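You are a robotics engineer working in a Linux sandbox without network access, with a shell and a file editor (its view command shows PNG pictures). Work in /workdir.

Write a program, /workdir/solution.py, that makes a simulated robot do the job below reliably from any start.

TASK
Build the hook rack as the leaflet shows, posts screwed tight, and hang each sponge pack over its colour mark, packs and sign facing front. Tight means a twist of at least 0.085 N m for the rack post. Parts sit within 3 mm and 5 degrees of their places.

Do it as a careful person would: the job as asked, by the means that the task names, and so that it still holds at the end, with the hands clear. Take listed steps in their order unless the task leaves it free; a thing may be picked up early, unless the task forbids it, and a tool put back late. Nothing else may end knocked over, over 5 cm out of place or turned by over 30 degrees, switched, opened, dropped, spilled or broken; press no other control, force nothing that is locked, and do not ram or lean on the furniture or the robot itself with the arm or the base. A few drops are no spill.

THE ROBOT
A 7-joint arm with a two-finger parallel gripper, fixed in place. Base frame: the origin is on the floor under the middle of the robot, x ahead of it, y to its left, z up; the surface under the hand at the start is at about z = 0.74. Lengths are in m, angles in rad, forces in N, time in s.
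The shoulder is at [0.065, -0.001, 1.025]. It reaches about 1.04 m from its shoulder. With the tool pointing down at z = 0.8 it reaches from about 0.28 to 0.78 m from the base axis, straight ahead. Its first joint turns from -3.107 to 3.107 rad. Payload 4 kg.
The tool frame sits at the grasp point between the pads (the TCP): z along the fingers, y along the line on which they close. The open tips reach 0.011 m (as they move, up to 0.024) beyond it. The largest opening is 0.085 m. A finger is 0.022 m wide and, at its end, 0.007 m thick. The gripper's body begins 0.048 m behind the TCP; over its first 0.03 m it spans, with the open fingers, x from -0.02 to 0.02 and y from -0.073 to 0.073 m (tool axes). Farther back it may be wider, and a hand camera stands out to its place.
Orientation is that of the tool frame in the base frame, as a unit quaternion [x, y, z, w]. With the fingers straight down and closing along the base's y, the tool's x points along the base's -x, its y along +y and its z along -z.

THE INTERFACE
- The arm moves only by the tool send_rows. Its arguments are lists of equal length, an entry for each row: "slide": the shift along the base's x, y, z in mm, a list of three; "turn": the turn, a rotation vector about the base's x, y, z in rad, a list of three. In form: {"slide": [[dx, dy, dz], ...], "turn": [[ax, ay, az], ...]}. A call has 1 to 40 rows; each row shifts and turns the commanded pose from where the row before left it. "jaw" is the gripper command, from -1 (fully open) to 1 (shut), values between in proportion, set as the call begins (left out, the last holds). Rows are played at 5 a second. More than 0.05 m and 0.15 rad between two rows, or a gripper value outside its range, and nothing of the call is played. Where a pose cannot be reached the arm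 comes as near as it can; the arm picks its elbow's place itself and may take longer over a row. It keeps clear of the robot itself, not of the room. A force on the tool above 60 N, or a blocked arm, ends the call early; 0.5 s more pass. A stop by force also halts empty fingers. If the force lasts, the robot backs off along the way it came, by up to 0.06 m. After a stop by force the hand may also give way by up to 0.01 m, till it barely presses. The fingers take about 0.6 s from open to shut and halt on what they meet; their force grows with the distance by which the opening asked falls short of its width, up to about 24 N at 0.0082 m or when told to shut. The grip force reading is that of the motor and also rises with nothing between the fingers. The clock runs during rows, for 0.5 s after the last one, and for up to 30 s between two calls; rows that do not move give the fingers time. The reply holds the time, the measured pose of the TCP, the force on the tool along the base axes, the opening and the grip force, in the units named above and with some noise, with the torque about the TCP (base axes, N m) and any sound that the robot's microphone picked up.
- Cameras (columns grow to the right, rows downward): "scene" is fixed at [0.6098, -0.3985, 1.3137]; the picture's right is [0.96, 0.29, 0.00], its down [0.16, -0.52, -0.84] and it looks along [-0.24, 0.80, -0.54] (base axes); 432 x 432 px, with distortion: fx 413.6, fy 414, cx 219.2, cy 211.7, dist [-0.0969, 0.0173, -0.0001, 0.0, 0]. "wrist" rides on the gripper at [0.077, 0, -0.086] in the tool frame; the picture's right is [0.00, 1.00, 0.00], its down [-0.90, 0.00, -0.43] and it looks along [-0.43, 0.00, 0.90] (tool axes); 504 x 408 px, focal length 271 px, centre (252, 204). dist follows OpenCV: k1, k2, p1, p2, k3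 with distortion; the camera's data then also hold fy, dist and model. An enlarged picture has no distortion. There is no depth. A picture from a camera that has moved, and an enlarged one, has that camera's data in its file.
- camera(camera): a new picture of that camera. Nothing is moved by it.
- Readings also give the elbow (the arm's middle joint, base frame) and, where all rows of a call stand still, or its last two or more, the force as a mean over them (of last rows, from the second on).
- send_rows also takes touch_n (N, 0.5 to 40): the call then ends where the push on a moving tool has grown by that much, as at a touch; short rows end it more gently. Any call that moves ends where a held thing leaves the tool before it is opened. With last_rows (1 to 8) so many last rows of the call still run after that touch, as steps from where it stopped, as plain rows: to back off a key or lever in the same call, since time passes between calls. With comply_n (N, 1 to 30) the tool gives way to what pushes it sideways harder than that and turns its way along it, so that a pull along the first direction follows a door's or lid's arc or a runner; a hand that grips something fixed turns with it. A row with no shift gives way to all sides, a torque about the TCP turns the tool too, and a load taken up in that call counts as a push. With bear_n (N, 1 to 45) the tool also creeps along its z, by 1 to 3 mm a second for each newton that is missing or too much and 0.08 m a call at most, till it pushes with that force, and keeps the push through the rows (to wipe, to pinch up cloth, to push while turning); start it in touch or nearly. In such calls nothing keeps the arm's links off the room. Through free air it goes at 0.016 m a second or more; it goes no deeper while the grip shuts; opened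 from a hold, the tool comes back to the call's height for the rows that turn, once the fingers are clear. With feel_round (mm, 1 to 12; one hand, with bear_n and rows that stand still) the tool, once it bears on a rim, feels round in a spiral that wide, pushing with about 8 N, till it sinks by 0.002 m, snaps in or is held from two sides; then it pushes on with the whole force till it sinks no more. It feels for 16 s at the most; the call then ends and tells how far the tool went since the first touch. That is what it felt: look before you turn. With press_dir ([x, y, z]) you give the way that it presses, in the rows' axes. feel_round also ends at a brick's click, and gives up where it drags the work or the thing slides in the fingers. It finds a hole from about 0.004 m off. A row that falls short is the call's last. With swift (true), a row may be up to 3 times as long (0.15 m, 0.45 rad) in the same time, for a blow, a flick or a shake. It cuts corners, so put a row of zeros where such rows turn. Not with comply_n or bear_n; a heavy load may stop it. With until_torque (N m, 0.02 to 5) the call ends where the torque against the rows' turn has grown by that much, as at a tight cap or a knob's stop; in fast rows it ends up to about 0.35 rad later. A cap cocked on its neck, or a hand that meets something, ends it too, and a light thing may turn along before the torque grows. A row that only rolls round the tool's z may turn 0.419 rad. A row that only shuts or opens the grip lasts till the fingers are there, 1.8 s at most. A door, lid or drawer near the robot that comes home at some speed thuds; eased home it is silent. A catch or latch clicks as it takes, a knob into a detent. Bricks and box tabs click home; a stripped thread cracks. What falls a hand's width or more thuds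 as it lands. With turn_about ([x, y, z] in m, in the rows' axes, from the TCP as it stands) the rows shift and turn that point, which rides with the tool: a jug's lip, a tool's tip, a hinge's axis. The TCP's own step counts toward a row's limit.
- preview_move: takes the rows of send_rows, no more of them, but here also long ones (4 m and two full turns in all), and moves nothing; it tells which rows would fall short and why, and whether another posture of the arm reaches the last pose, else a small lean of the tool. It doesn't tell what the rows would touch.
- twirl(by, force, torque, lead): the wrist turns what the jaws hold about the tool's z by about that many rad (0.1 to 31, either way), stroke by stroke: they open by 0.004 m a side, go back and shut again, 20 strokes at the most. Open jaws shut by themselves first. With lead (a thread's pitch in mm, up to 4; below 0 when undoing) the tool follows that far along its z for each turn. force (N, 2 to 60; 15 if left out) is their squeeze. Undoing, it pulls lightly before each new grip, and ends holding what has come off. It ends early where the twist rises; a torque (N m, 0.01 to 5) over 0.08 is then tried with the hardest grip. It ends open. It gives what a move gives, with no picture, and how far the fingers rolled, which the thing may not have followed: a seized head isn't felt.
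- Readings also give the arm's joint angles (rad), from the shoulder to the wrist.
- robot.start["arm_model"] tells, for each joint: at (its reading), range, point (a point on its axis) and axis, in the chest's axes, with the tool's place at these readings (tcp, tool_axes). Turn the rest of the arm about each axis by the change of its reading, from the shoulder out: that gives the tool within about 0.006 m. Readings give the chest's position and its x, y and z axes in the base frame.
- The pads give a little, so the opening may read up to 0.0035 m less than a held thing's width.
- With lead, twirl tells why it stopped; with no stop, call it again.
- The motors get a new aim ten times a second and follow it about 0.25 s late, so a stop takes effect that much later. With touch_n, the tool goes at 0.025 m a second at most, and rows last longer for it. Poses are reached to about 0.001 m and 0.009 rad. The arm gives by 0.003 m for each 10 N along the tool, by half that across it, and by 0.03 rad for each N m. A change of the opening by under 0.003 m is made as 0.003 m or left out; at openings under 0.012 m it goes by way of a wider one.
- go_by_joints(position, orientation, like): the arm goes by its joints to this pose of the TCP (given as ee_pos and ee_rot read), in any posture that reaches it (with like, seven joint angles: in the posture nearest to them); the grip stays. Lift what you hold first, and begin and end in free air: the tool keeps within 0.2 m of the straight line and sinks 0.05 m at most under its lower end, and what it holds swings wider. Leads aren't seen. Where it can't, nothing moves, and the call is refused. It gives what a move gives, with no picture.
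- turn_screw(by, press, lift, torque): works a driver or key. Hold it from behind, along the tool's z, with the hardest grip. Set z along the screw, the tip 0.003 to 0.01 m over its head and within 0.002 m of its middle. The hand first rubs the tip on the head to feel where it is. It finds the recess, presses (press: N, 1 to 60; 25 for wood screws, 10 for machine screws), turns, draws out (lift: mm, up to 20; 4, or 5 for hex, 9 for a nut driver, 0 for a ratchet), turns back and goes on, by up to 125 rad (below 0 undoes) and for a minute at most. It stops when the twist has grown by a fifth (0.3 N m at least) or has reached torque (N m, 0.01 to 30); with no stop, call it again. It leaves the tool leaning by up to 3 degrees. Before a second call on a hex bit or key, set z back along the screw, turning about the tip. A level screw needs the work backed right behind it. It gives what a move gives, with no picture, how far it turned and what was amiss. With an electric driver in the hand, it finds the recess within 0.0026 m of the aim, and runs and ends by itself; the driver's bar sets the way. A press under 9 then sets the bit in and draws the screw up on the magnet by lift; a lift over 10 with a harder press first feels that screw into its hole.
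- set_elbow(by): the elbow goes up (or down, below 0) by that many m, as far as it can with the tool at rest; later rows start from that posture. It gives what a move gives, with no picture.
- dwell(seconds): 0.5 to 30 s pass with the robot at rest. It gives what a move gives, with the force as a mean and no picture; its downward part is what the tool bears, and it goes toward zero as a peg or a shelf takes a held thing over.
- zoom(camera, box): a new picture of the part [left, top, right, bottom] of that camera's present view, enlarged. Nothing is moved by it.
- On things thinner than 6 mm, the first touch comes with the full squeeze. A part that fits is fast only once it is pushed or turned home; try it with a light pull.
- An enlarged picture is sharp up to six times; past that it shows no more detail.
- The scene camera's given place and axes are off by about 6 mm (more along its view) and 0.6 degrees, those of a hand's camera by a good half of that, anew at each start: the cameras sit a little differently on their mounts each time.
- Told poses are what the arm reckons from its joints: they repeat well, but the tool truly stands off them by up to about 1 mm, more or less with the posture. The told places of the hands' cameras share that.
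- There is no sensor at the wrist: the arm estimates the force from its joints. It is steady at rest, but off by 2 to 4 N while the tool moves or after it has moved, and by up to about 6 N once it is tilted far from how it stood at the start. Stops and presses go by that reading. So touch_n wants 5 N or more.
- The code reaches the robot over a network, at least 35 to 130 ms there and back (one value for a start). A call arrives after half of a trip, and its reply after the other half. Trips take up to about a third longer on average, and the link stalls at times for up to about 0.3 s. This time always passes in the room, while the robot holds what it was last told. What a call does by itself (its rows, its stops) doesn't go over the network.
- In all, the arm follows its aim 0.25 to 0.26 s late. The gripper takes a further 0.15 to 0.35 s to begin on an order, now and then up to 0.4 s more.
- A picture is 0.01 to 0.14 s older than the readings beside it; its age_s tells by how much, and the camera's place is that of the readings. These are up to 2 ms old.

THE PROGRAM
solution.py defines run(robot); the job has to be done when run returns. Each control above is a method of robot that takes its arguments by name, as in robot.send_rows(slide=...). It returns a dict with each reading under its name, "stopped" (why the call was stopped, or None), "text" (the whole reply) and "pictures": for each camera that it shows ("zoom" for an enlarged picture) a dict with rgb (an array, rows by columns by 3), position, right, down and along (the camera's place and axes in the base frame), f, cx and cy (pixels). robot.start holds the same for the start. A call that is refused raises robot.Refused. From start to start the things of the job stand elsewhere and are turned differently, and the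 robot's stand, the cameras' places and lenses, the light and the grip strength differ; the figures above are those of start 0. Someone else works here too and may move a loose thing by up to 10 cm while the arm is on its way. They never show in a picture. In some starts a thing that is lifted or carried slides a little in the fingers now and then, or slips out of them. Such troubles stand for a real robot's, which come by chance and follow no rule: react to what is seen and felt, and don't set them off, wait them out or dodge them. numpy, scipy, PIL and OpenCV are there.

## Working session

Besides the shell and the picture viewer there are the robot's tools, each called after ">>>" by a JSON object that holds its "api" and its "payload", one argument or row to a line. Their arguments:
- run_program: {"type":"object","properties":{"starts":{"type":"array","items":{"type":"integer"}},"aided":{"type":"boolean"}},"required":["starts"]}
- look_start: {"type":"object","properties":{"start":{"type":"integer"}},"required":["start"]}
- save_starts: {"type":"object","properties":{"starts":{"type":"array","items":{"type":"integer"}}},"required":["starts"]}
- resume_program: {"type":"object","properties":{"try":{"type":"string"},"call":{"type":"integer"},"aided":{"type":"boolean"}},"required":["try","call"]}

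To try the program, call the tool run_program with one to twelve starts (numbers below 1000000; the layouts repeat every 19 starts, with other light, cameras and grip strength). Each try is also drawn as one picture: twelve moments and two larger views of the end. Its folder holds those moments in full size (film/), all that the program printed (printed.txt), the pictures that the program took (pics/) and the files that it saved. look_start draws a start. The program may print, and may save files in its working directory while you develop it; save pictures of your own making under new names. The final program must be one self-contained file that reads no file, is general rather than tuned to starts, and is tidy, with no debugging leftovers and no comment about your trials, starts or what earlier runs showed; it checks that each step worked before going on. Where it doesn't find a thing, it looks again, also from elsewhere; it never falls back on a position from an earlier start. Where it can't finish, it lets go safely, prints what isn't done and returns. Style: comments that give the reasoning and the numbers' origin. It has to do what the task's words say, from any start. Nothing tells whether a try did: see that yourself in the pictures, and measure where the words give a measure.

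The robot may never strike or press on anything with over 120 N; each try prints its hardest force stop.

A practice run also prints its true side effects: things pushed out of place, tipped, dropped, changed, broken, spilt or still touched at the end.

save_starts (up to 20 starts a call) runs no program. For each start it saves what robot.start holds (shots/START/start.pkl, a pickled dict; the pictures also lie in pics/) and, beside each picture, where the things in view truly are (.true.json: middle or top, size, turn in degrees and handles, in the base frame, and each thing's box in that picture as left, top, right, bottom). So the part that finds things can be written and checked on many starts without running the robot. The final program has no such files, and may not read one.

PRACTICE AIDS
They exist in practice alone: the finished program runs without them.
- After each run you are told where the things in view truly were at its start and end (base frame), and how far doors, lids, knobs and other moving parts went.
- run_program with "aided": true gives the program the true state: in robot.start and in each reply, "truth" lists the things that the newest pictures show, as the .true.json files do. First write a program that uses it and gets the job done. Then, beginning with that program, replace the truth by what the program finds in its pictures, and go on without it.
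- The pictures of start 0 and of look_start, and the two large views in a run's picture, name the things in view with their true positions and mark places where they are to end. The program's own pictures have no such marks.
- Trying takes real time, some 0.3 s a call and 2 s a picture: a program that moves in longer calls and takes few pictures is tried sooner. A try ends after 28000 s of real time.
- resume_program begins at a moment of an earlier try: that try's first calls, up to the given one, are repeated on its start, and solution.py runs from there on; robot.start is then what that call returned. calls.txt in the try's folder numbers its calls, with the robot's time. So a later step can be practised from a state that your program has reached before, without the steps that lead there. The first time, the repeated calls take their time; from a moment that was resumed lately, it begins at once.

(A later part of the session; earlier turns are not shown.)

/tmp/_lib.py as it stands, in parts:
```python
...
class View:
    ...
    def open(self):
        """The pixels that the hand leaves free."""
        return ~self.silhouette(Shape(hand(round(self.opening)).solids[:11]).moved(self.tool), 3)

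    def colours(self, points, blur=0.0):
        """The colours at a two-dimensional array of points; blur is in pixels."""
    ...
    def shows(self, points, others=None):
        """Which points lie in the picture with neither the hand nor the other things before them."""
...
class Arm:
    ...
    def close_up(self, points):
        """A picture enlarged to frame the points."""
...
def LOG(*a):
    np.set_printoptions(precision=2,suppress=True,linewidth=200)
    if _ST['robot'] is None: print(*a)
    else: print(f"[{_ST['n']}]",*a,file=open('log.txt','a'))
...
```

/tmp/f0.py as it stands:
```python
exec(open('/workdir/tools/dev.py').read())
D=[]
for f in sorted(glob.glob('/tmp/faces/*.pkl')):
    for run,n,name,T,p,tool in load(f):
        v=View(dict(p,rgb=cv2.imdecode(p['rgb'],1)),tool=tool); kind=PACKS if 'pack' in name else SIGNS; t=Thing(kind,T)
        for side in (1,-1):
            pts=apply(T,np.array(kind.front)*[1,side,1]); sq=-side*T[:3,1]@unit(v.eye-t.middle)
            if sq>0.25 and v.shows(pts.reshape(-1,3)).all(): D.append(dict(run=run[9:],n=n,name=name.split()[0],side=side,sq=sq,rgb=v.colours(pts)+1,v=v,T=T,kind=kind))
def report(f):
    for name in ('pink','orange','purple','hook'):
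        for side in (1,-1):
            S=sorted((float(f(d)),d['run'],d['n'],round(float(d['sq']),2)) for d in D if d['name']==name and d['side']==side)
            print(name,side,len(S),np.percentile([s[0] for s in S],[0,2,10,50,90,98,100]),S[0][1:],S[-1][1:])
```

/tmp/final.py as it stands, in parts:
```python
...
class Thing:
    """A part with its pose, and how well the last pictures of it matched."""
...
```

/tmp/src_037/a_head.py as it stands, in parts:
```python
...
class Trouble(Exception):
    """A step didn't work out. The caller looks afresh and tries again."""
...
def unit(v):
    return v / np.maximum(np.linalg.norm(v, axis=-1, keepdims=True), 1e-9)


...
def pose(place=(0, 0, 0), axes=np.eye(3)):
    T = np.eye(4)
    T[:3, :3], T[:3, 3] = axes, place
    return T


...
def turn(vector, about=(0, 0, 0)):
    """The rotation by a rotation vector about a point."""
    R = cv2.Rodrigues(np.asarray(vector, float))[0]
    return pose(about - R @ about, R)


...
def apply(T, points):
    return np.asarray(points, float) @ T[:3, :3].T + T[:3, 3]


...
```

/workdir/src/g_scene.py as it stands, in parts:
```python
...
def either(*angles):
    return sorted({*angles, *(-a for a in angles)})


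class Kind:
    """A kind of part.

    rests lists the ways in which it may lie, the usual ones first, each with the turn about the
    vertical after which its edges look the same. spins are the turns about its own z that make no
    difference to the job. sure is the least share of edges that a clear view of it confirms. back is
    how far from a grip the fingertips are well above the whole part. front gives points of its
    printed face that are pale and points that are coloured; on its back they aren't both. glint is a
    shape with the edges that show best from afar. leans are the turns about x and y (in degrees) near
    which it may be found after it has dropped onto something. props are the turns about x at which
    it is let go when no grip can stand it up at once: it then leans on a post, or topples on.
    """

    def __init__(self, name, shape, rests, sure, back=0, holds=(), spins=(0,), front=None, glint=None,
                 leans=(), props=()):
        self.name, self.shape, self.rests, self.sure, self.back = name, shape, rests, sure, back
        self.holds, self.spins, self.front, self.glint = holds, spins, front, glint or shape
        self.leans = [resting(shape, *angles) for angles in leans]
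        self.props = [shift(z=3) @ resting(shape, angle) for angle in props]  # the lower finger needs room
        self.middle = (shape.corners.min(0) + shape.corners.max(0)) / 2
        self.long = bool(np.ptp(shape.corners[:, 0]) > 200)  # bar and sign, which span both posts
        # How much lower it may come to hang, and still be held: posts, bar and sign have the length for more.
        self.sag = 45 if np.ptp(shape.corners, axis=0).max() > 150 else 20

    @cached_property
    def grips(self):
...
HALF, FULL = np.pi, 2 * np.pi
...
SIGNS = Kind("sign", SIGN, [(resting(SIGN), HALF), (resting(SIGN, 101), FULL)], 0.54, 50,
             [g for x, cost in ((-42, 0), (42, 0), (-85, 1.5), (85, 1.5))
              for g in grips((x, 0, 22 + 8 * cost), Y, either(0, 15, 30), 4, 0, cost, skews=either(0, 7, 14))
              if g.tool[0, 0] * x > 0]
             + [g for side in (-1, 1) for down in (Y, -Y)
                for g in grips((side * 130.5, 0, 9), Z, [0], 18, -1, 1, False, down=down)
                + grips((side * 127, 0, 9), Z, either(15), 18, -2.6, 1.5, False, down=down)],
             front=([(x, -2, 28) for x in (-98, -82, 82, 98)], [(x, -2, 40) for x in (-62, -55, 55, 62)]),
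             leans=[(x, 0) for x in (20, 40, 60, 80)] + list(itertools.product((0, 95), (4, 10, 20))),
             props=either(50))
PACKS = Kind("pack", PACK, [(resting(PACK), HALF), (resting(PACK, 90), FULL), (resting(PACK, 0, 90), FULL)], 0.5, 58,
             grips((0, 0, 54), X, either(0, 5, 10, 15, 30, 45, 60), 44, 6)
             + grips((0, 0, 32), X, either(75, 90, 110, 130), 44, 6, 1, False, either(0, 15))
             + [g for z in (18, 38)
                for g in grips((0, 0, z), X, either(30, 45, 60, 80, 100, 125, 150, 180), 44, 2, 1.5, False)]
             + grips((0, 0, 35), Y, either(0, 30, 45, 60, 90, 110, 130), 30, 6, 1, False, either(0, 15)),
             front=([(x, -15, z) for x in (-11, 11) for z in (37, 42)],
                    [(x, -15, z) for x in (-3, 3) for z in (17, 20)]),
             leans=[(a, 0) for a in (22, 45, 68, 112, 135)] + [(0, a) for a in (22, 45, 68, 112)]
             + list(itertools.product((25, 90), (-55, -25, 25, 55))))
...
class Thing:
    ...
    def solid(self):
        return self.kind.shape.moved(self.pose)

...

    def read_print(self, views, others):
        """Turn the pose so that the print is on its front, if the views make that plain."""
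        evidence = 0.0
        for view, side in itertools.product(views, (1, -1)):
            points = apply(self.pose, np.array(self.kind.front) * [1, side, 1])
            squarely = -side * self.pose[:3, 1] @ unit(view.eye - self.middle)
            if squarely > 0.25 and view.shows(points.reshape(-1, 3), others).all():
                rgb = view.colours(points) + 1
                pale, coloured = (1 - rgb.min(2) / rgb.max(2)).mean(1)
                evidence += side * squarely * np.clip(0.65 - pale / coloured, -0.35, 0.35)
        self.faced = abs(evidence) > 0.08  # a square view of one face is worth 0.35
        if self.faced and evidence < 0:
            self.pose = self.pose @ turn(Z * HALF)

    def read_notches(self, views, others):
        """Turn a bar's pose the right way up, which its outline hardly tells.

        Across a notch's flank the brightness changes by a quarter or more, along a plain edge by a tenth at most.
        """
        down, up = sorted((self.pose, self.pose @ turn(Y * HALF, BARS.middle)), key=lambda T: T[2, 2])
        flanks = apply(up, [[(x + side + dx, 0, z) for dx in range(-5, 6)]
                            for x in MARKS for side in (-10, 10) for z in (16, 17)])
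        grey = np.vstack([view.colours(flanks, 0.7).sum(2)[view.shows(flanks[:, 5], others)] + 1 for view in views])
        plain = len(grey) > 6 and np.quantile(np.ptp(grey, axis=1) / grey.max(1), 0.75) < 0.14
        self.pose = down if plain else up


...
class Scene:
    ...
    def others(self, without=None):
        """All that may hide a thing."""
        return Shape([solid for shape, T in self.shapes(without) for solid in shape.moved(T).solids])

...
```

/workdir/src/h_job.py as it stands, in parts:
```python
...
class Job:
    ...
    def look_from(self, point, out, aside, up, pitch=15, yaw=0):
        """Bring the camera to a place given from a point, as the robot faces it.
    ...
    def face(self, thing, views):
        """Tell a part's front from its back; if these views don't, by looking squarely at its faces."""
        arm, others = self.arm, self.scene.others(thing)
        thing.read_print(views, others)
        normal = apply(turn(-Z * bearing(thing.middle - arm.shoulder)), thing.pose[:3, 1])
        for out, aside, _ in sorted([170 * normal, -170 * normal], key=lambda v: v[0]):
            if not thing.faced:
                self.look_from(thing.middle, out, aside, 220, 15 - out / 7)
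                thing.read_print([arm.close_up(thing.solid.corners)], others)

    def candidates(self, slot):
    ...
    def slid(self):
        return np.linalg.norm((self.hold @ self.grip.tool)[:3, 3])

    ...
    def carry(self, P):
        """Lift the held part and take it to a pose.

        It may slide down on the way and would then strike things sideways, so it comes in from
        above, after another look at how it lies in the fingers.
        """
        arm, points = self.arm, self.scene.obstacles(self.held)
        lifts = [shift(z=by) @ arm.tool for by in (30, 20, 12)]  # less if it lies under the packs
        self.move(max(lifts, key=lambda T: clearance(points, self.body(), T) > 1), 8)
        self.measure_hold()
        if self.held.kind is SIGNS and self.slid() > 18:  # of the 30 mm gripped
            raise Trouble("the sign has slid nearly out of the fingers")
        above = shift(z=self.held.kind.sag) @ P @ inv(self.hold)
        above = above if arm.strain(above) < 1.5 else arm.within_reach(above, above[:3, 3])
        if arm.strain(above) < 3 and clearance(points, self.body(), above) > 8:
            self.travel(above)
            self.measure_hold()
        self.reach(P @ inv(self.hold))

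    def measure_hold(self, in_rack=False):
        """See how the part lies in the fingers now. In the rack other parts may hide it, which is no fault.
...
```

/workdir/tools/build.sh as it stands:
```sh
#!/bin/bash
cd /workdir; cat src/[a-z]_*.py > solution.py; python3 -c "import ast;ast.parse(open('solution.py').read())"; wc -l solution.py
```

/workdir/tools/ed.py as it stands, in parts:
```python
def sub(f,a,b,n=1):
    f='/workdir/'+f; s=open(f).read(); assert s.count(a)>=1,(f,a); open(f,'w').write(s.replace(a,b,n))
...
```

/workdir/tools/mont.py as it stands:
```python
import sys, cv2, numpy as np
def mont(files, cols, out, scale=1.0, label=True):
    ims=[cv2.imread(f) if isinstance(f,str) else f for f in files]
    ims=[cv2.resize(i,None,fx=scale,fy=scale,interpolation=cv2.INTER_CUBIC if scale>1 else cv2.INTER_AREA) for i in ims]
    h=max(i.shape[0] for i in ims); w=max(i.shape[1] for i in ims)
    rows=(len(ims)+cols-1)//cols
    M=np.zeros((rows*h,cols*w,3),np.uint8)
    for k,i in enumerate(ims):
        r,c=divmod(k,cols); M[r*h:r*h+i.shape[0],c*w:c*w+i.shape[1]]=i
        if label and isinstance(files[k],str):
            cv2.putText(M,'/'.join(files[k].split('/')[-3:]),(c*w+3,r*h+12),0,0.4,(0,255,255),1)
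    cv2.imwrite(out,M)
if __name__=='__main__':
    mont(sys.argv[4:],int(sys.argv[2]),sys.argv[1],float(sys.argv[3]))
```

View /tmp/m.png

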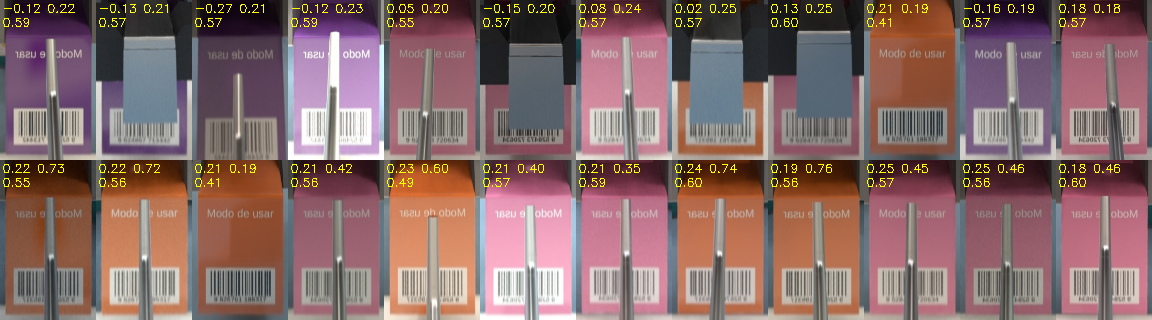

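```bash
cd /workdir && sed -n 15,50p src/a_head.py && sed -n 321,333p src/h_job.py && python3 - <<'E'
exec(open('/workdir/tools/ed.py').read())
sub('src/g_scene.py','''    printed face that are pale and points that are coloured; on its back they aren't both. glint is a
    shape with the edges that show best from afar. leans are the turns about x and y (in degrees) near
    which it may be found after it has dropped onto something. props are the turns about x at which
    it is let go when no grip can stand it up at once: it then leans on a post, or topples on.
    """

    def __init__(self, name, shape, rests, sure, back=0, holds=(), spins=(0,), front=None, glint=None,
                 leans=(), props=()):
        self.name, self.shape, self.rests, self.sure, self.back = name, shape, rests, sure, back
        self.holds, self.spins, self.front, self.glint = holds, spins, front, glint or shape
''','''    printed face that are pale and points that are coloured; on its back they are all alike. tint is
    half of how much their colours usually differ, as a log ratio between channels. glint is a shape
    with the edges that show best from afar. leans are the turns about x and y (in degrees) near
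    which it may be found after it has dropped onto something. props are the turns about x at which
    it is let go when no grip can stand it up at once: it then leans on a post, or topples on.
    """

    def __init__(self, name, shape, rests, sure, back=0, holds=(), spins=(0,), front=None, tint=None, glint=None,
                 leans=(), props=()):
        self.name, self.shape, self.rests, self.sure, self.back = name, shape, rests, sure, back
        self.holds, self.spins, self.front, self.tint, self.glint = holds, spins, front, tint, glint or shape
''')
sub('src/g_scene.py','''             front=([(x, -2, 28) for x in (-98, -82, 82, 98)], [(x, -2, 40) for x in (-62, -55, 55, 62)]),
''','''             front=[[(x, -2, 28) for x in either(*xs)] for xs in ((82, 98), (60, 68))], tint=0.6,
''')
sub('src/g_scene.py','''             front=([(x, -15, z) for x in (-11, 11) for z in (37, 42)],
                    [(x, -15, z) for x in (-3, 3) for z in (17, 20)]),
''','''             front=[[(x, -15, z) for x in either(aside) for z in (36, 38, 40)] for aside in (11.5, 1.5)], tint=0.23,
''')
s=open('src/g_scene.py').read()
a=s.index('    def read_print'); b=s.index('    def read_notches')
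s=s[:a]+'''    def frontness(self, views, others):
        """How plainly the views show the print on the front of this pose; below 0, on its back.

        The print changes the tint between points of one height, which neither shade nor a colour cast does.
        A clear and square view of either face is worth 1.
        """
        evidence = 0.0
        for view, side in itertools.product(views, (1, -1)):
            points = apply(self.pose, np.array(self.kind.front) * [1, side, 1])
            squarely = -side * self.pose[:3, 1] @ unit(view.eye - self.middle)
            if squarely > 0.25 and view.shows(points.reshape(-1, 3), others).all():
                pale, coloured = np.median(np.log(view.colours(points, 0.7) + 1), axis=1)
                evidence += side * squarely * min(np.ptp(pale - coloured) / self.kind.tint - 1, 1)
        return evidence

'''+s[b:]
open('src/g_scene.py','w').write(s)
sub('src/h_job.py','''        thing.read_print(views, others)
''','''        evidence = thing.frontness(views, others)
''')
sub('src/h_job.py','''            if not thing.faced:
                self.look_from(thing.middle, out, aside, 220, 15 - out / 7)
                thing.read_print([arm.close_up(thing.solid.corners)], others)
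''','''            if abs(evidence) < PLAIN:
                self.look_from(thing.middle, out, aside, 220, 15 - out / 7)
                evidence += thing.frontness([arm.close_up(thing.solid.corners)], others)
        LOG('face', thing.kind.name, round(evidence, 2))
        thing.faced = abs(evidence) > PLAIN / 2  # there is no better view left to take
        if evidence < 0:
            thing.pose = thing.pose @ turn(Z * HALF)
''')
sub('src/h_job.py','''        self.measure_hold()
        if self.held.kind is SIGNS and self.slid() > 18:''','''        view = self.measure_hold()
        if self.held.kind is PACKS and self.held.frontness([view], self.scene.others(self.held)) < -PLAIN:
            self.held.faced = False
            raise Trouble("seen from close by, the pack is held back to front")
        if self.held.kind is SIGNS and self.slid() > 18:''')
E
grep -n "def either" -A4 src/*.py
```

```text
import numpy as np
from scipy.optimize import linprog
from scipy.spatial import ConvexHull, cKDTree
from scipy.spatial.transform import Rotation

X, Y, Z = np.eye(3)
DEG = np.pi / 180
NOTHING = np.zeros((0, 3))  # an empty set of points
TABLE = 740.0  # height of the work surface, as given with the robot


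class Trouble(Exception):
    """A step didn't work out. The caller looks afresh and tries again."""


class Lost(Trouble):
    """A thorough search for a part was in vain, so there is little use in many more."""


# ---------------------------------------------------------------- poses

def unit(v):
    return v / np.maximum(np.linalg.norm(v, axis=-1, keepdims=True), 1e-9)


def cross(a, b):
    """As np.cross, which is slow for single vectors."""
    return np.array([a[1] * b[2] - a[2] * b[1], a[2] * b[0] - a[0] * b[2], a[0] * b[1] - a[1] * b[0]])


def pose(place=(0, 0, 0), axes=np.eye(3)):
    T = np.eye(4)
    T[:3, :3], T[:3, 3] = axes, place
    return T


    def locate(self, slot):
        """A loose part for a slot, measured closely just now."""
        self.scene.mirages.clear()
        for attempt in range(7):
            if not self.candidates(slot) or attempt == 4:
                self.hunt(attempt + self.setbacks)
            for thing in self.candidates(slot)[:1]:
                if self.confirm(thing, attempt > 0):
                    return thing
        raise Lost(f"no {slot.kind.name} is to be found")

    # ------------------------------------------------------------ planning a grip

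src/g_scene.py:34:def either(*angles):
src/g_scene.py-35-    return sorted({*angles, *(-a for a in angles)})
src/g_scene.py-36-
src/g_scene.py-37-
src/g_scene.py-38-class Kind:
```

```bash
cd /workdir && grep -n "^[A-Z_, ]* = " src/h_job.py
```

```text
17:OFFERS = [shift(x, y) @ turn(Z * yaw * DEG) for x, y, yaw in (
21:PACK_OFFERS = [turn((dip * DEG, 0, yaw * DEG))
23:BAR_Y, BAR_Z = STUDS[0][1], PLATE + SHOULDER + 0.5
24:HOOKS_Z = BAR_Z + NOTCH_FLOOR + ROD_Z
25:SIDES = ("left", "middle", "right")
26:PACK_Y = -34.0  # the leaflet's view from above has the packs this far in front of the bar
29:SLOTS = [Slot(f"{side} post", POSTS, shift(x, y, PLATE), 22, 7.5) for side, (x, y) in zip(SIDES[::2], STUDS)]
35:HOOK_SAG = 3 * DEG  # the play of its saddle lets a hook dip by this much
36:LEVELLING = [grip for x in (-35, 35) for grip in grips((x, 0, 6), Y, [0], 6, 0)]  # on the bar, between the hooks
37:DRAW = 2.5      # the rings' play of 0.7 mm, and what the arm gives under about 3 N
38:OVERTILT = DEG  # about what the pads give under the packs' leverage
39:PRESS = 14      # N: with what a part is pushed home; the pads hold about twice that
40:SHOVING = 8     # the opening with which a part is pushed: a broad front, with no gap for a hook's saddle
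41:RELEASE = 8     # how much wider than a part the fingers open to let it go
42:TWIST = 0.15    # N m: well over the 0.085 asked for, as the wrist only estimates it; about what the pads hold
43:REACH = 695     # how far from its first axis the arm can hold a post upright over a stud
44:SETBACKS = 8    # the job is given up after so many in a row
77:            T = pose((*T[:2, 3], max(T[2, 3], height)), tool_axes(tool_yaw(T)) if upright else T[:3, :3])
167:            T = arm.viewpoint(eye, azimuth + yaw * DEG, pitch)
540:        T = arm.tool @ self.hold
546:            T = shift(z=min(0, pads[2] - 8 - apply(T, Z * SHOULDER)[2])) @ T
553:            T = best_fit(RIMS, guesses, [ring], (3, 20, 1, 2, 0.1, 0.1), (3, 1.5, 0.7, 0.3, 0.12), None, axes, pads)[0]
557:        D = inv(arm.tool) @ T @ self.grip.tool  #DBG
643:            T = turn(heading(swing) * lean * DEG) @ pose(axes=tool_axes(yaw)) @ shift(z=-fingertip(SHOVING))
644:            T = pose((*middle[:2], level - apply(T, Shape(pads(SHOVING)).corners)[:, 2].min())) @ T
719:            T = arm.tool @ self.hold
925:        D = inv(place) @ now.pose  #DBG
```

```bash
cd /workdir && python3 - <<'E'
exec(open('/workdir/tools/ed.py').read())
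sub('src/h_job.py','''SETBACKS = 8 ''','''PLAIN = 0.4     # the evidence that tells front from back: more than one grazing view can give
SETBACKS = 8 ''')
E
cat > /tmp/f7.py <<'E'
exec(open('/tmp/f0.py').read())
np.set_printoptions(precision=2)
report(lambda d:Thing(d['kind'],d['T']).frontness([d['v']],None))
print([(d['run'],d['n'],d['name'],round(float(Thing(d['kind'],d['T']).frontness([d['v']],None)),2)) for d in D if d['run']=='168'])
print([(d['run'],d['n'],d['name']) for d in D if Thing(d['kind'],d['T']).frontness([d['v']],None)<0])
E
bash tools/build.sh >/dev/null; python3 /tmp/f7.py; python3 tools/final.py; cp solution.py tools/final_v7.py; diff tools/final_v6.py tools/final_v7.py | grep -c '^[<>]'
```

```text
pink 1 40 [0.1  0.15 0.19 0.38 0.56 0.66 0.67] ('139', 461, 0.25) ('124', 331, 0.67)
pink -1 104 [-0.5   0.3   0.35  0.42  0.51  0.59  0.68] ('185', 153, 0.66) ('128', 130, 0.75)
orange 1 59 [-0.59 -0.47  0.25  0.41  0.53  0.66  0.66] ('166', 361, 0.63) ('166', 364, 0.66)
orange -1 77 [0.17 0.18 0.25 0.37 0.48 0.5  0.51] ('130', 436, 0.39) ('148', 360, 0.54)
purple 1 28 [0.1  0.11 0.17 0.41 0.52 0.53 0.54] ('135', 402, 0.3) ('130', 506, 0.54)
purple -1 98 [-0.55  0.23  0.3   0.41  0.52  0.58  0.63] ('141', 128, 0.55) ('138', 410, 0.65)
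hook 1 10 [0.26 0.26 0.26 0.58 0.61 0.62 0.62] ('144', 495, 0.37) ('127', 567, 0.62)
hook -1 59 [-0.29  0.02  0.14  0.42  0.57  0.6   0.6 ] ('162', 508, 0.58) ('122', 483, 0.62)
[('168', 211, 'hook', 0.17), ('168', 215, 'hook', 0.42), ('168', 217, 'hook', 0.48), ('168', 340, 'pink', 0.45), ('168', 349, 'pink', 0.37), ('168', 379, 'orange', 0.25), ('168', 387, 'orange', 0.35), ('168', 420, 'purple', 0.41), ('168', 424, 'purple', 0.41), ('168', 426, 'purple', 0.52), ('168', 457, 'hook', 0.25), ('168', 466, 'hook', 0.36)]
[('125', 92, 'orange'), ('166', 361, 'orange'), ('141', 128, 'purple'), ('185', 153, 'pink'), ('144', 113, 'orange'), ('162', 508, 'hook'), ('318', 409, 'orange')]
LEFT 370 def open(self):
UNUSED local explain bare
UNDEFINED build trouble
2402 lines
46
```

```bash
cd /workdir && cat > /tmp/f8.py <<'E'
exec(open('/tmp/f0.py').read())
S=sorted([d for d in D if d['name']=='hook'],key=lambda d:Thing(d['kind'],d['T']).frontness([d['v']],None)/d['sq'])[:5]+[d for d in D if (d['run'],d['n'])==('141',128) and d['name']=='purple']
big=[cv2.resize(np.ascontiguousarray(d['v'].rgb),(320,259)) for d in S]
cv2.imwrite('/tmp/m.png',np.vstack([np.hstack(big[:3]),np.hstack(big[3:6])])[:,:,::-1])
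E
cat tools/dev.py | head -12; python3 /tmp/f8.py; cmp solution.py tools/final_v7.py
```

```text
import sys,os,glob,pickle,json,time
sys.path.insert(0,'/workdir/tools')
_src=''.join(open(f).read() for f in sorted(glob.glob('/workdir/src/[a-y]_*.py')))
open('/tmp/_lib.py','w').write(_src)
exec(compile(_src,'/tmp/_lib.py','exec'))
from mont import mont
np.set_printoptions(precision=2,suppress=True,linewidth=170)
def load(f): return pickle.load(open(f,'rb'))
def draw(view,items,scale=1,others=None,im=None):
    im=np.ascontiguousarray(view.rgb[:,:,::-1].astype(np.uint8)) if im is None else im
    im=cv2.resize(im,None,fx=scale,fy=scale,interpolation=cv2.INTER_CUBIC)
    for it in items:
```

View /tmp/m.png

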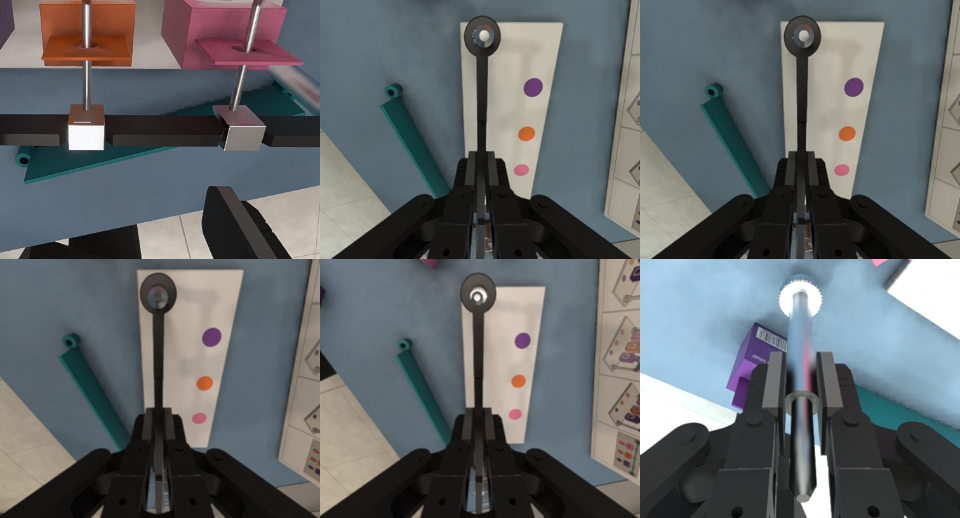

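>>> {"api": "run_program", "payload": {
  "starts": [168,155,156,157,158,187]
}}

```text
start 168: the program ran to its end; ended at 1118 s after 505 calls; force stops 0; side effects: none; picture: runs/069_start168/film.png
truly, at the start (base frame, m): hook rack base middle [0.507, 0.474, 0.751], turned 159.0 degrees; notched bar middle [0.404, 0.304, 0.749], turned 131.0 degrees; saddle hook middle [0.554, 0.207, 0.771], turned -46.0 degrees; saddle hook middle [0.585, 0.174, 0.771], turned -46.0 degrees; saddle hook middle [0.616, 0.142, 0.771], turned -46.0 degrees; pink sponge pack middle [0.329, 0.574, 0.785], turned 18.0 degrees; orange sponge pack middle [0.352, 0.653, 0.785], turned -20.0 degrees; purple sponge pack middle [0.19, 0.494, 0.785], turned -41.0 degrees; hook rack sign middle [0.403, 0.378, 0.766], turned -44.0 degrees; rack post middle [0.629, 0.284, 0.818], turned 158.0 degrees; rack post middle [0.713, 0.303, 0.75], turned 98.0 degrees; hook holder middle [0.6, 0.189, 0.76], turned -46.0 degrees
truly, at the end (base frame, m): hook rack base middle [0.507, 0.474, 0.751], turned 159.0 degrees; notched bar middle [0.495, 0.442, 0.881], turned -21.0 degrees; saddle hook middle [0.441, 0.494, 0.877], turned 159.0 degrees; saddle hook middle [0.571, 0.444, 0.877], turned 159.0 degrees; saddle hook middle [0.506, 0.469, 0.877], turned 159.0 degrees; pink sponge pack middle [0.572, 0.447, 0.838], turned 158.0 degrees; orange sponge pack middle [0.508, 0.474, 0.838], turned 159.0 degrees; purple sponge pack middle [0.443, 0.5, 0.838], turned 159.0 degrees; hook rack sign middle [0.495, 0.442, 0.916], turned 159.0 degrees; rack post middle [0.611, 0.396, 0.831], turned 166.0 degrees; rack post middle [0.378, 0.487, 0.831], turned -46.0 degrees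; hook holder middle [0.601, 0.19, 0.76], turned -46.0 degrees; hook rack leaflet middle [0.698, 0.623, 0.873], turned -46.0 degrees
truly, parts that move: brown carton back top flap turns from 90 (shut) to 0 (open) degrees: 0 at the start, 0 to 0 on the way, 0 at the end; brown carton right top flap turns from 90 (shut) to 0 (open) degrees: -0 at the start, -0 to -0 on the way, -0 at the end; brown carton back bottom flap turns from 90 (shut) to 0 (open) degrees: 0 at the start, 0 to 0 on the way, 0 at the end; brown carton right bottom flap turns from 90 (shut) to 0 (open) degrees: -0 at the start, -0 to -0 on the way, -0 at the end; brown carton back wall turns from 90 (shut) to 0 (open) degrees: 178 at the start, 178 to 178 on the way, 178 at the end; brown carton right wall turns from 90 (shut) to 0 (open) degrees: 2 at the start, 2 to 2 on the way, 2 at the end
The rack is built, and every part was seen in its place.

start 155: the program ran to its end; ended at 1056 s after 499 calls; force stops 0; side effects: none; picture: runs/069_start155/film.png
truly, at the start (base frame, m): hook rack base middle [0.455, 0.364, 0.751], turned -48.0 degrees; notched bar middle [0.318, 0.21, 0.749], turned -36.0 degrees; saddle hook middle [0.46, 0.072, 0.771], turned -53.0 degrees; saddle hook middle [0.487, 0.037, 0.771], turned -53.0 degrees; saddle hook middle [0.523, -0.012, 0.761], turned 7.0 degrees; pink sponge pack middle [0.2, 0.439, 0.785], turned -20.0 degrees; orange sponge pack middle [0.239, 0.5, 0.785], turned -76.0 degrees; purple sponge pack middle [0.171, 0.368, 0.785], turned 155.0 degrees; hook rack sign middle [0.372, 0.295, 0.766], turned -41.0 degrees; rack post middle [0.584, 0.18, 0.818], turned 130.0 degrees; rack post middle [0.674, 0.171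, 0.818], turned 110.0 degrees; hook holder middle [0.504, 0.05, 0.76], turned -53.0 degrees; hook rack leaflet middle [0.652, 0.481, 0.873], turned -55.0 degrees; wrapped soap middle [0.626, -0.074, 0.765], turned -45.0 degrees; face cream jar middle [0.73, 0.03, 0.762], turned -45.0 degrees
truly, at the end (base frame, m): hook rack base middle [0.455, 0.364, 0.751], turned -48.0 degrees; notched bar middle [0.481, 0.387, 0.881], turned 132.0 degrees; saddle hook middle [0.459, 0.367, 0.877], turned -48.0 degrees; saddle hook middle [0.413, 0.419, 0.877], turned -48.0 degrees; saddle hook middle [0.506, 0.316, 0.877], turned -48.0 degrees; pink sponge pack middle [0.408, 0.415, 0.838], turned -48.0 degrees; orange sponge pack middle [0.456, 0.364, 0.838], turned -47.0 degrees; purple sponge pack middle [0.502, 0.312, 0.838], turned -49.0 degrees; hook rack sign middle [0.481, 0.387, 0.916], turned -48.0 degrees; rack post middle [0.398, 0.48, 0.831], turned 171.0 degrees; rack post middle [0.565, 0.295, 0.831], turned 125.0 degrees; hook holder middle [0.504, 0.05, 0.76], turned -53.0 degrees; hook rack leaflet middle [0.652, 0.481, 0.873], turned -55.0 degrees
truly, parts that move: brown carton back top flap turns from 90 (shut) to 0 (open) degrees: 0 at the start, 0 to 0 on the way, 0 at the end; brown carton right top flap turns from 90 (shut) to 0 (open) degrees: -0 at the start, -0 to -0 on the way, -0 at the end; brown carton back bottom flap turns from 90 (shut) to 0 (open) degrees: 0 at the start, 0 to 0 on the way, 0 at the end; brown carton right bottom flap turns from 90 (shut) to 0 (open) degrees: -0 at the start, -0 to -0 on the way, -0 at the end; brown carton back wall turns from 90 (shut) to 0 (open) degrees: 178 at the start, 178 to 178 on the way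, 178 at the end; brown carton right wall turns from 90 (shut) to 0 (open) degrees: 2 at the start, 2 to 2 on the way, 2 at the end
The rack is built, and every part was seen in its place.

start 156: the program ran to its end; ended at 929 s after 433 calls; force stops 0; side effects: none; picture: runs/069_start156/film.png
truly, at the start (base frame, m): hook rack base middle [0.438, 0.414, 0.751], turned -62.0 degrees; notched bar middle [0.326, 0.189, 0.749], turned 144.0 degrees; saddle hook middle [0.495, 0.164, 0.771], turned -27.0 degrees; saddle hook middle [0.535, 0.144, 0.771], turned -27.0 degrees; saddle hook middle [0.575, 0.123, 0.771], turned -27.0 degrees; pink sponge pack middle [0.205, 0.46, 0.785], turned -62.0 degrees; orange sponge pack middle [0.319, 0.592, 0.785], turned -52.0 degrees; purple sponge pack middle [0.147, 0.418, 0.785], turned -38.0 degrees; hook rack sign middle [0.359, 0.295, 0.766], turned -47.0 degrees; rack post middle [0.652, 0.315, 0.818], turned 141.0 degrees; rack post middle [0.601, 0.236, 0.818], turned 148.0 degrees; hook holder middle [0.545, 0.163, 0.76], turned -27.0 degrees; wrapped soap middle [0.59, -0.039, 0.765], turned -45.0 degrees; lip balm middle [0.643, 0.014, 0.773], turned -45.0 degrees; face cream jar middle [0.694, 0.065, 0.762], turned -45.0 degrees; roll-on perfume middle [0.742, 0.113, 0.78], turned -45.0 degrees
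truly, at the end (base frame, m): hook rack base middle [0.438, 0.414, 0.751], turned -62.0 degrees; notched bar middle [0.469, 0.43, 0.881], turned -62.0 degrees; saddle hook middle [0.475, 0.355, 0.877], turned -62.0 degrees; saddle hook middle [0.443, 0.417, 0.877], turned -62.0 degrees; saddle hook middle [0.41, 0.479, 0.877], turned -62.0 degrees; pink sponge pack middle [0.405, 0.477, 0.838], turned -62.0 degrees; orange sponge pack middle [0.439, 0.415, 0.838], turned -61.0 degrees; purple sponge pack middle [0.471, 0.352, 0.838], turned -63.0 degrees; hook rack sign middle [0.469, 0.43, 0.916], turned -62.0 degrees; rack post middle [0.527, 0.32, 0.831], turned 138.0 degrees; rack post middle [0.411, 0.541, 0.831], turned -173.0 degrees; hook holder middle [0.545, 0.163, 0.76], turned -27.0 degrees
truly, parts that move: brown carton right wall turns from 90 (shut) to 0 (open) degrees: 2 at the start, 2 to 2 on the way, 2 at the end; brown carton right top flap turns from 90 (shut) to 0 (open) degrees: -0 at the start, -0 to -0 on the way, -0 at the end; brown carton right bottom flap turns from 90 (shut) to 0 (open) degrees: -0 at the start, -0 to -0 on the way, -0 at the end; brown carton back bottom flap turns from 90 (shut) to 0 (open) degrees: 0 at the start, 0 to 0 on the way, 0 at the end
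The rack is built, and every part was seen in its place.

start 157: the program ran to its end; ended at 1002 s after 455 calls; force stops 0; side effects: none; picture: runs/069_start157/film.png
truly, at the start (base frame, m): hook rack base middle [0.465, 0.463, 0.751], turned -55.0 degrees; notched bar middle [0.494, 0.606, 0.749], turned -48.0 degrees; saddle hook middle [0.538, 0.224, 0.771], turned -19.0 degrees; saddle hook middle [0.581, 0.21, 0.771], turned -19.0 degrees; saddle hook middle [0.623, 0.196, 0.771], turned -19.0 degrees; pink sponge pack middle [0.25, 0.587, 0.785], turned -64.0 degrees; orange sponge pack middle [0.342, 0.674, 0.785], turned 152.0 degrees; purple sponge pack middle [0.176, 0.486, 0.785], turned -164.0 degrees; hook rack sign middle [0.388, 0.355, 0.766], turned -40.0 degrees; rack post middle [0.688, 0.347, 0.818], turned 100.0 degrees; rack post middle [0.69, 0.267, 0.818], turned 155.0 degrees; hook holder middle [0.588, 0.23, 0.76], turned -19.0 degrees; lip balm middle [0.714, 0.085, 0.773], turned -45.0 degrees; wrapped soap middle [0.661, 0.032, 0.765], turned -45.0 degrees; face cream jar middle [0.765, 0.136, 0.762], turned -45.0 degrees; roll-on perfume middle [0.813, 0.184, 0.78], turned -45.0 degrees
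truly, at the end (base frame, m): hook rack base middle [0.465, 0.463, 0.751], turned -55.0 degrees; notched bar middle [0.493, 0.482, 0.881], turned -55.0 degrees; saddle hook middle [0.429, 0.524, 0.877], turned -55.0 degrees; saddle hook middle [0.469, 0.466, 0.877], turned -55.0 degrees; saddle hook middle [0.509, 0.408, 0.877], turned -55.0 degrees; pink sponge pack middle [0.426, 0.522, 0.838], turned -56.0 degrees; orange sponge pack middle [0.465, 0.463, 0.838], turned -57.0 degrees; purple sponge pack middle [0.505, 0.406, 0.838], turned -55.0 degrees; hook rack sign middle [0.494, 0.482, 0.916], turned -55.0 degrees; rack post middle [0.423, 0.586, 0.831], turned 148.0 degrees; rack post middle [0.565, 0.38, 0.831], turned 175.0 degrees; hook holder middle [0.588, 0.231, 0.76], turned -19.0 degrees
truly, parts that move: brown carton back wall turns from 90 (shut) to 0 (open) degrees: 178 at the start, 178 to 178 on the way, 178 at the end; brown carton right wall turns from 90 (shut) to 0 (open) degrees: 2 at the start, 2 to 2 on the way, 2 at the end; brown carton back bottom flap turns from 90 (shut) to 0 (open) degrees: 0 at the start, 0 to 0 on the way, 0 at the end; brown carton right bottom flap turns from 90 (shut) to 0 (open) degrees: -0 at the start, -0 to -0 on the way, -0 at the end; brown carton right top flap turns from 90 (shut) to 0 (open) degrees: -0 at the start, -0 to -0 on the way, -0 at the end
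The rack is built, and every part was seen in its place.

start 158: the program ran to its end; ended at 1227 s after 563 calls; force stops 0; side effects: none; picture: runs/069_start158/film.png
truly, at the start (base frame, m): hook rack base middle [0.519, 0.291, 0.751], turned -46.0 degrees; notched bar middle [0.498, 0.072, 0.749], turned -47.0 degrees; saddle hook middle [0.609, 0.058, 0.771], turned -41.0 degrees; saddle hook middle [0.642, 0.028, 0.771], turned -41.0 degrees; saddle hook middle [0.676, -0.002, 0.771], turned -41.0 degrees; pink sponge pack middle [0.318, 0.404, 0.785], turned -51.0 degrees; orange sponge pack middle [0.418, 0.522, 0.785], turned -75.0 degrees; purple sponge pack middle [0.256, 0.37, 0.785], turned -21.0 degrees; hook rack sign middle [0.431, 0.225, 0.766], turned 136.0 degrees; rack post middle [0.74, 0.159, 0.75], turned -7.0 degrees; rack post middle [0.75, 0.12, 0.75], turned 4.0 degrees; address label middle [0.285, 0.582, 0.815], turned -45.0 degrees; face powder box middle [0.11, 0.449, 0.752], turned -45.0 degrees; mascara box middle [0.177, 0.53, 0.751], turned -45.0 degrees; label feeder middle [0.33, 0.626, 0.777], turned -45.0 degrees; brown carton right bottom flap middle [0.023, 0.567, 0.744], turned to -0.0 degrees (shut 90.0, open 0.0)
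truly, at the end (base frame, m): hook rack base middle [0.519, 0.292, 0.751], turned -46.0 degrees; notched bar middle [0.544, 0.315, 0.881], turned -46.0 degrees; saddle hook middle [0.571, 0.245, 0.877], turned -46.0 degrees; saddle hook middle [0.522, 0.296, 0.877], turned -46.0 degrees; saddle hook middle [0.474, 0.346, 0.877], turned -46.0 degrees; pink sponge pack middle [0.471, 0.343, 0.838], turned -47.0 degrees; orange sponge pack middle [0.518, 0.292, 0.838], turned -46.0 degrees; purple sponge pack middle [0.568, 0.242, 0.838], turned -46.0 degrees; hook rack sign middle [0.544, 0.316, 0.916], turned -46.0 degrees; rack post middle [0.63, 0.225, 0.831], turned 100.0 degrees; rack post middle [0.458, 0.406, 0.831], turned -89.0 degrees; hook holder middle [0.656, 0.044, 0.76], turned -41.0 degrees
truly, parts that move: brown carton right bottom flap turns from 90 (shut) to 0 (open) degrees: -0 at the start, -0 to -0 on the way, -0 at the end; brown carton right wall turns from 90 (shut) to 0 (open) degrees: 2 at the start, 2 to 2 on the way, 2 at the end; brown carton right top flap turns from 90 (shut) to 0 (open) degrees: -0 at the start, -0 to -0 on the way, -0 at the end; brown carton back wall turns from 90 (shut) to 0 (open) degrees: 178 at the start, 178 to 178 on the way, 178 at the end
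Setback: the arm stopped: stopped in row 12: the held thing left the tool; the commanded pose is now the measured one
Setback: the arm stopped: stopped in row 8: the held thing left the tool; the commanded pose is now the measured one
The rack is built, and every part was seen in its place.

start 187: the program ran to its end; ended at 1173 s after 529 calls; force stops 0; side effects: none; picture: runs/069_start187/film.png
truly, at the start (base frame, m): hook rack base middle [0.507, 0.474, 0.751], turned 159.0 degrees; notched bar middle [0.404, 0.304, 0.749], turned 131.0 degrees; saddle hook middle [0.554, 0.207, 0.771], turned -46.0 degrees; saddle hook middle [0.585, 0.174, 0.771], turned -46.0 degrees; saddle hook middle [0.616, 0.142, 0.771], turned -46.0 degrees; pink sponge pack middle [0.329, 0.574, 0.785], turned 18.0 degrees; orange sponge pack middle [0.352, 0.653, 0.785], turned -20.0 degrees; purple sponge pack middle [0.19, 0.494, 0.785], turned -41.0 degrees; hook rack sign middle [0.403, 0.378, 0.766], turned -44.0 degrees; rack post middle [0.629, 0.284, 0.818], turned 158.0 degrees; rack post middle [0.713, 0.303, 0.75], turned 98.0 degrees; wrapped soap middle [0.661, 0.032, 0.765], turned -45.0 degrees; lip balm middle [0.714, 0.085, 0.773], turned -45.0 degrees; hook holder middle [0.6, 0.189, 0.76], turned -46.0 degrees
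truly, at the end (base frame, m): hook rack base middle [0.508, 0.474, 0.751], turned 159.0 degrees; notched bar middle [0.495, 0.442, 0.881], turned -21.0 degrees; saddle hook middle [0.505, 0.469, 0.877], turned 159.0 degrees; saddle hook middle [0.571, 0.443, 0.877], turned 159.0 degrees; saddle hook middle [0.44, 0.494, 0.877], turned 159.0 degrees; pink sponge pack middle [0.573, 0.448, 0.838], turned 159.0 degrees; orange sponge pack middle [0.507, 0.475, 0.838], turned 159.0 degrees; purple sponge pack middle [0.442, 0.499, 0.838], turned 159.0 degrees; hook rack sign middle [0.495, 0.442, 0.916], turned 159.0 degrees; rack post middle [0.611, 0.396, 0.831], turned 178.0 degrees; rack post middle [0.378, 0.486, 0.831], turned -46.0 degrees; hook holder middle [0.6, 0.19, 0.76], turned -47.0 degrees; hook rack leaflet middle [0.698, 0.623, 0.873], turned -46.0 degrees
truly, parts that move: brown carton back top flap turns from 90 (shut) to 0 (open) degrees: 0 at the start, 0 to 0 on the way, 0 at the end; brown carton right top flap turns from 90 (shut) to 0 (open) degrees: -0 at the start, -0 to -0 on the way, -0 at the end; brown carton back bottom flap turns from 90 (shut) to 0 (open) degrees: 0 at the start, 0 to 0 on the way, 0 at the end; brown carton right bottom flap turns from 90 (shut) to 0 (open) degrees: -0 at the start, -0 to -0 on the way, -0 at the end; brown carton back wall turns from 90 (shut) to 0 (open) degrees: 178 at the start, 178 to 178 on the way, 178 at the end; brown carton right wall turns from 90 (shut) to 0 (open) degrees: 2 at the start, 2 to 2 on the way, 2 at the end
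The rack is built, and every part was seen in its place.
```

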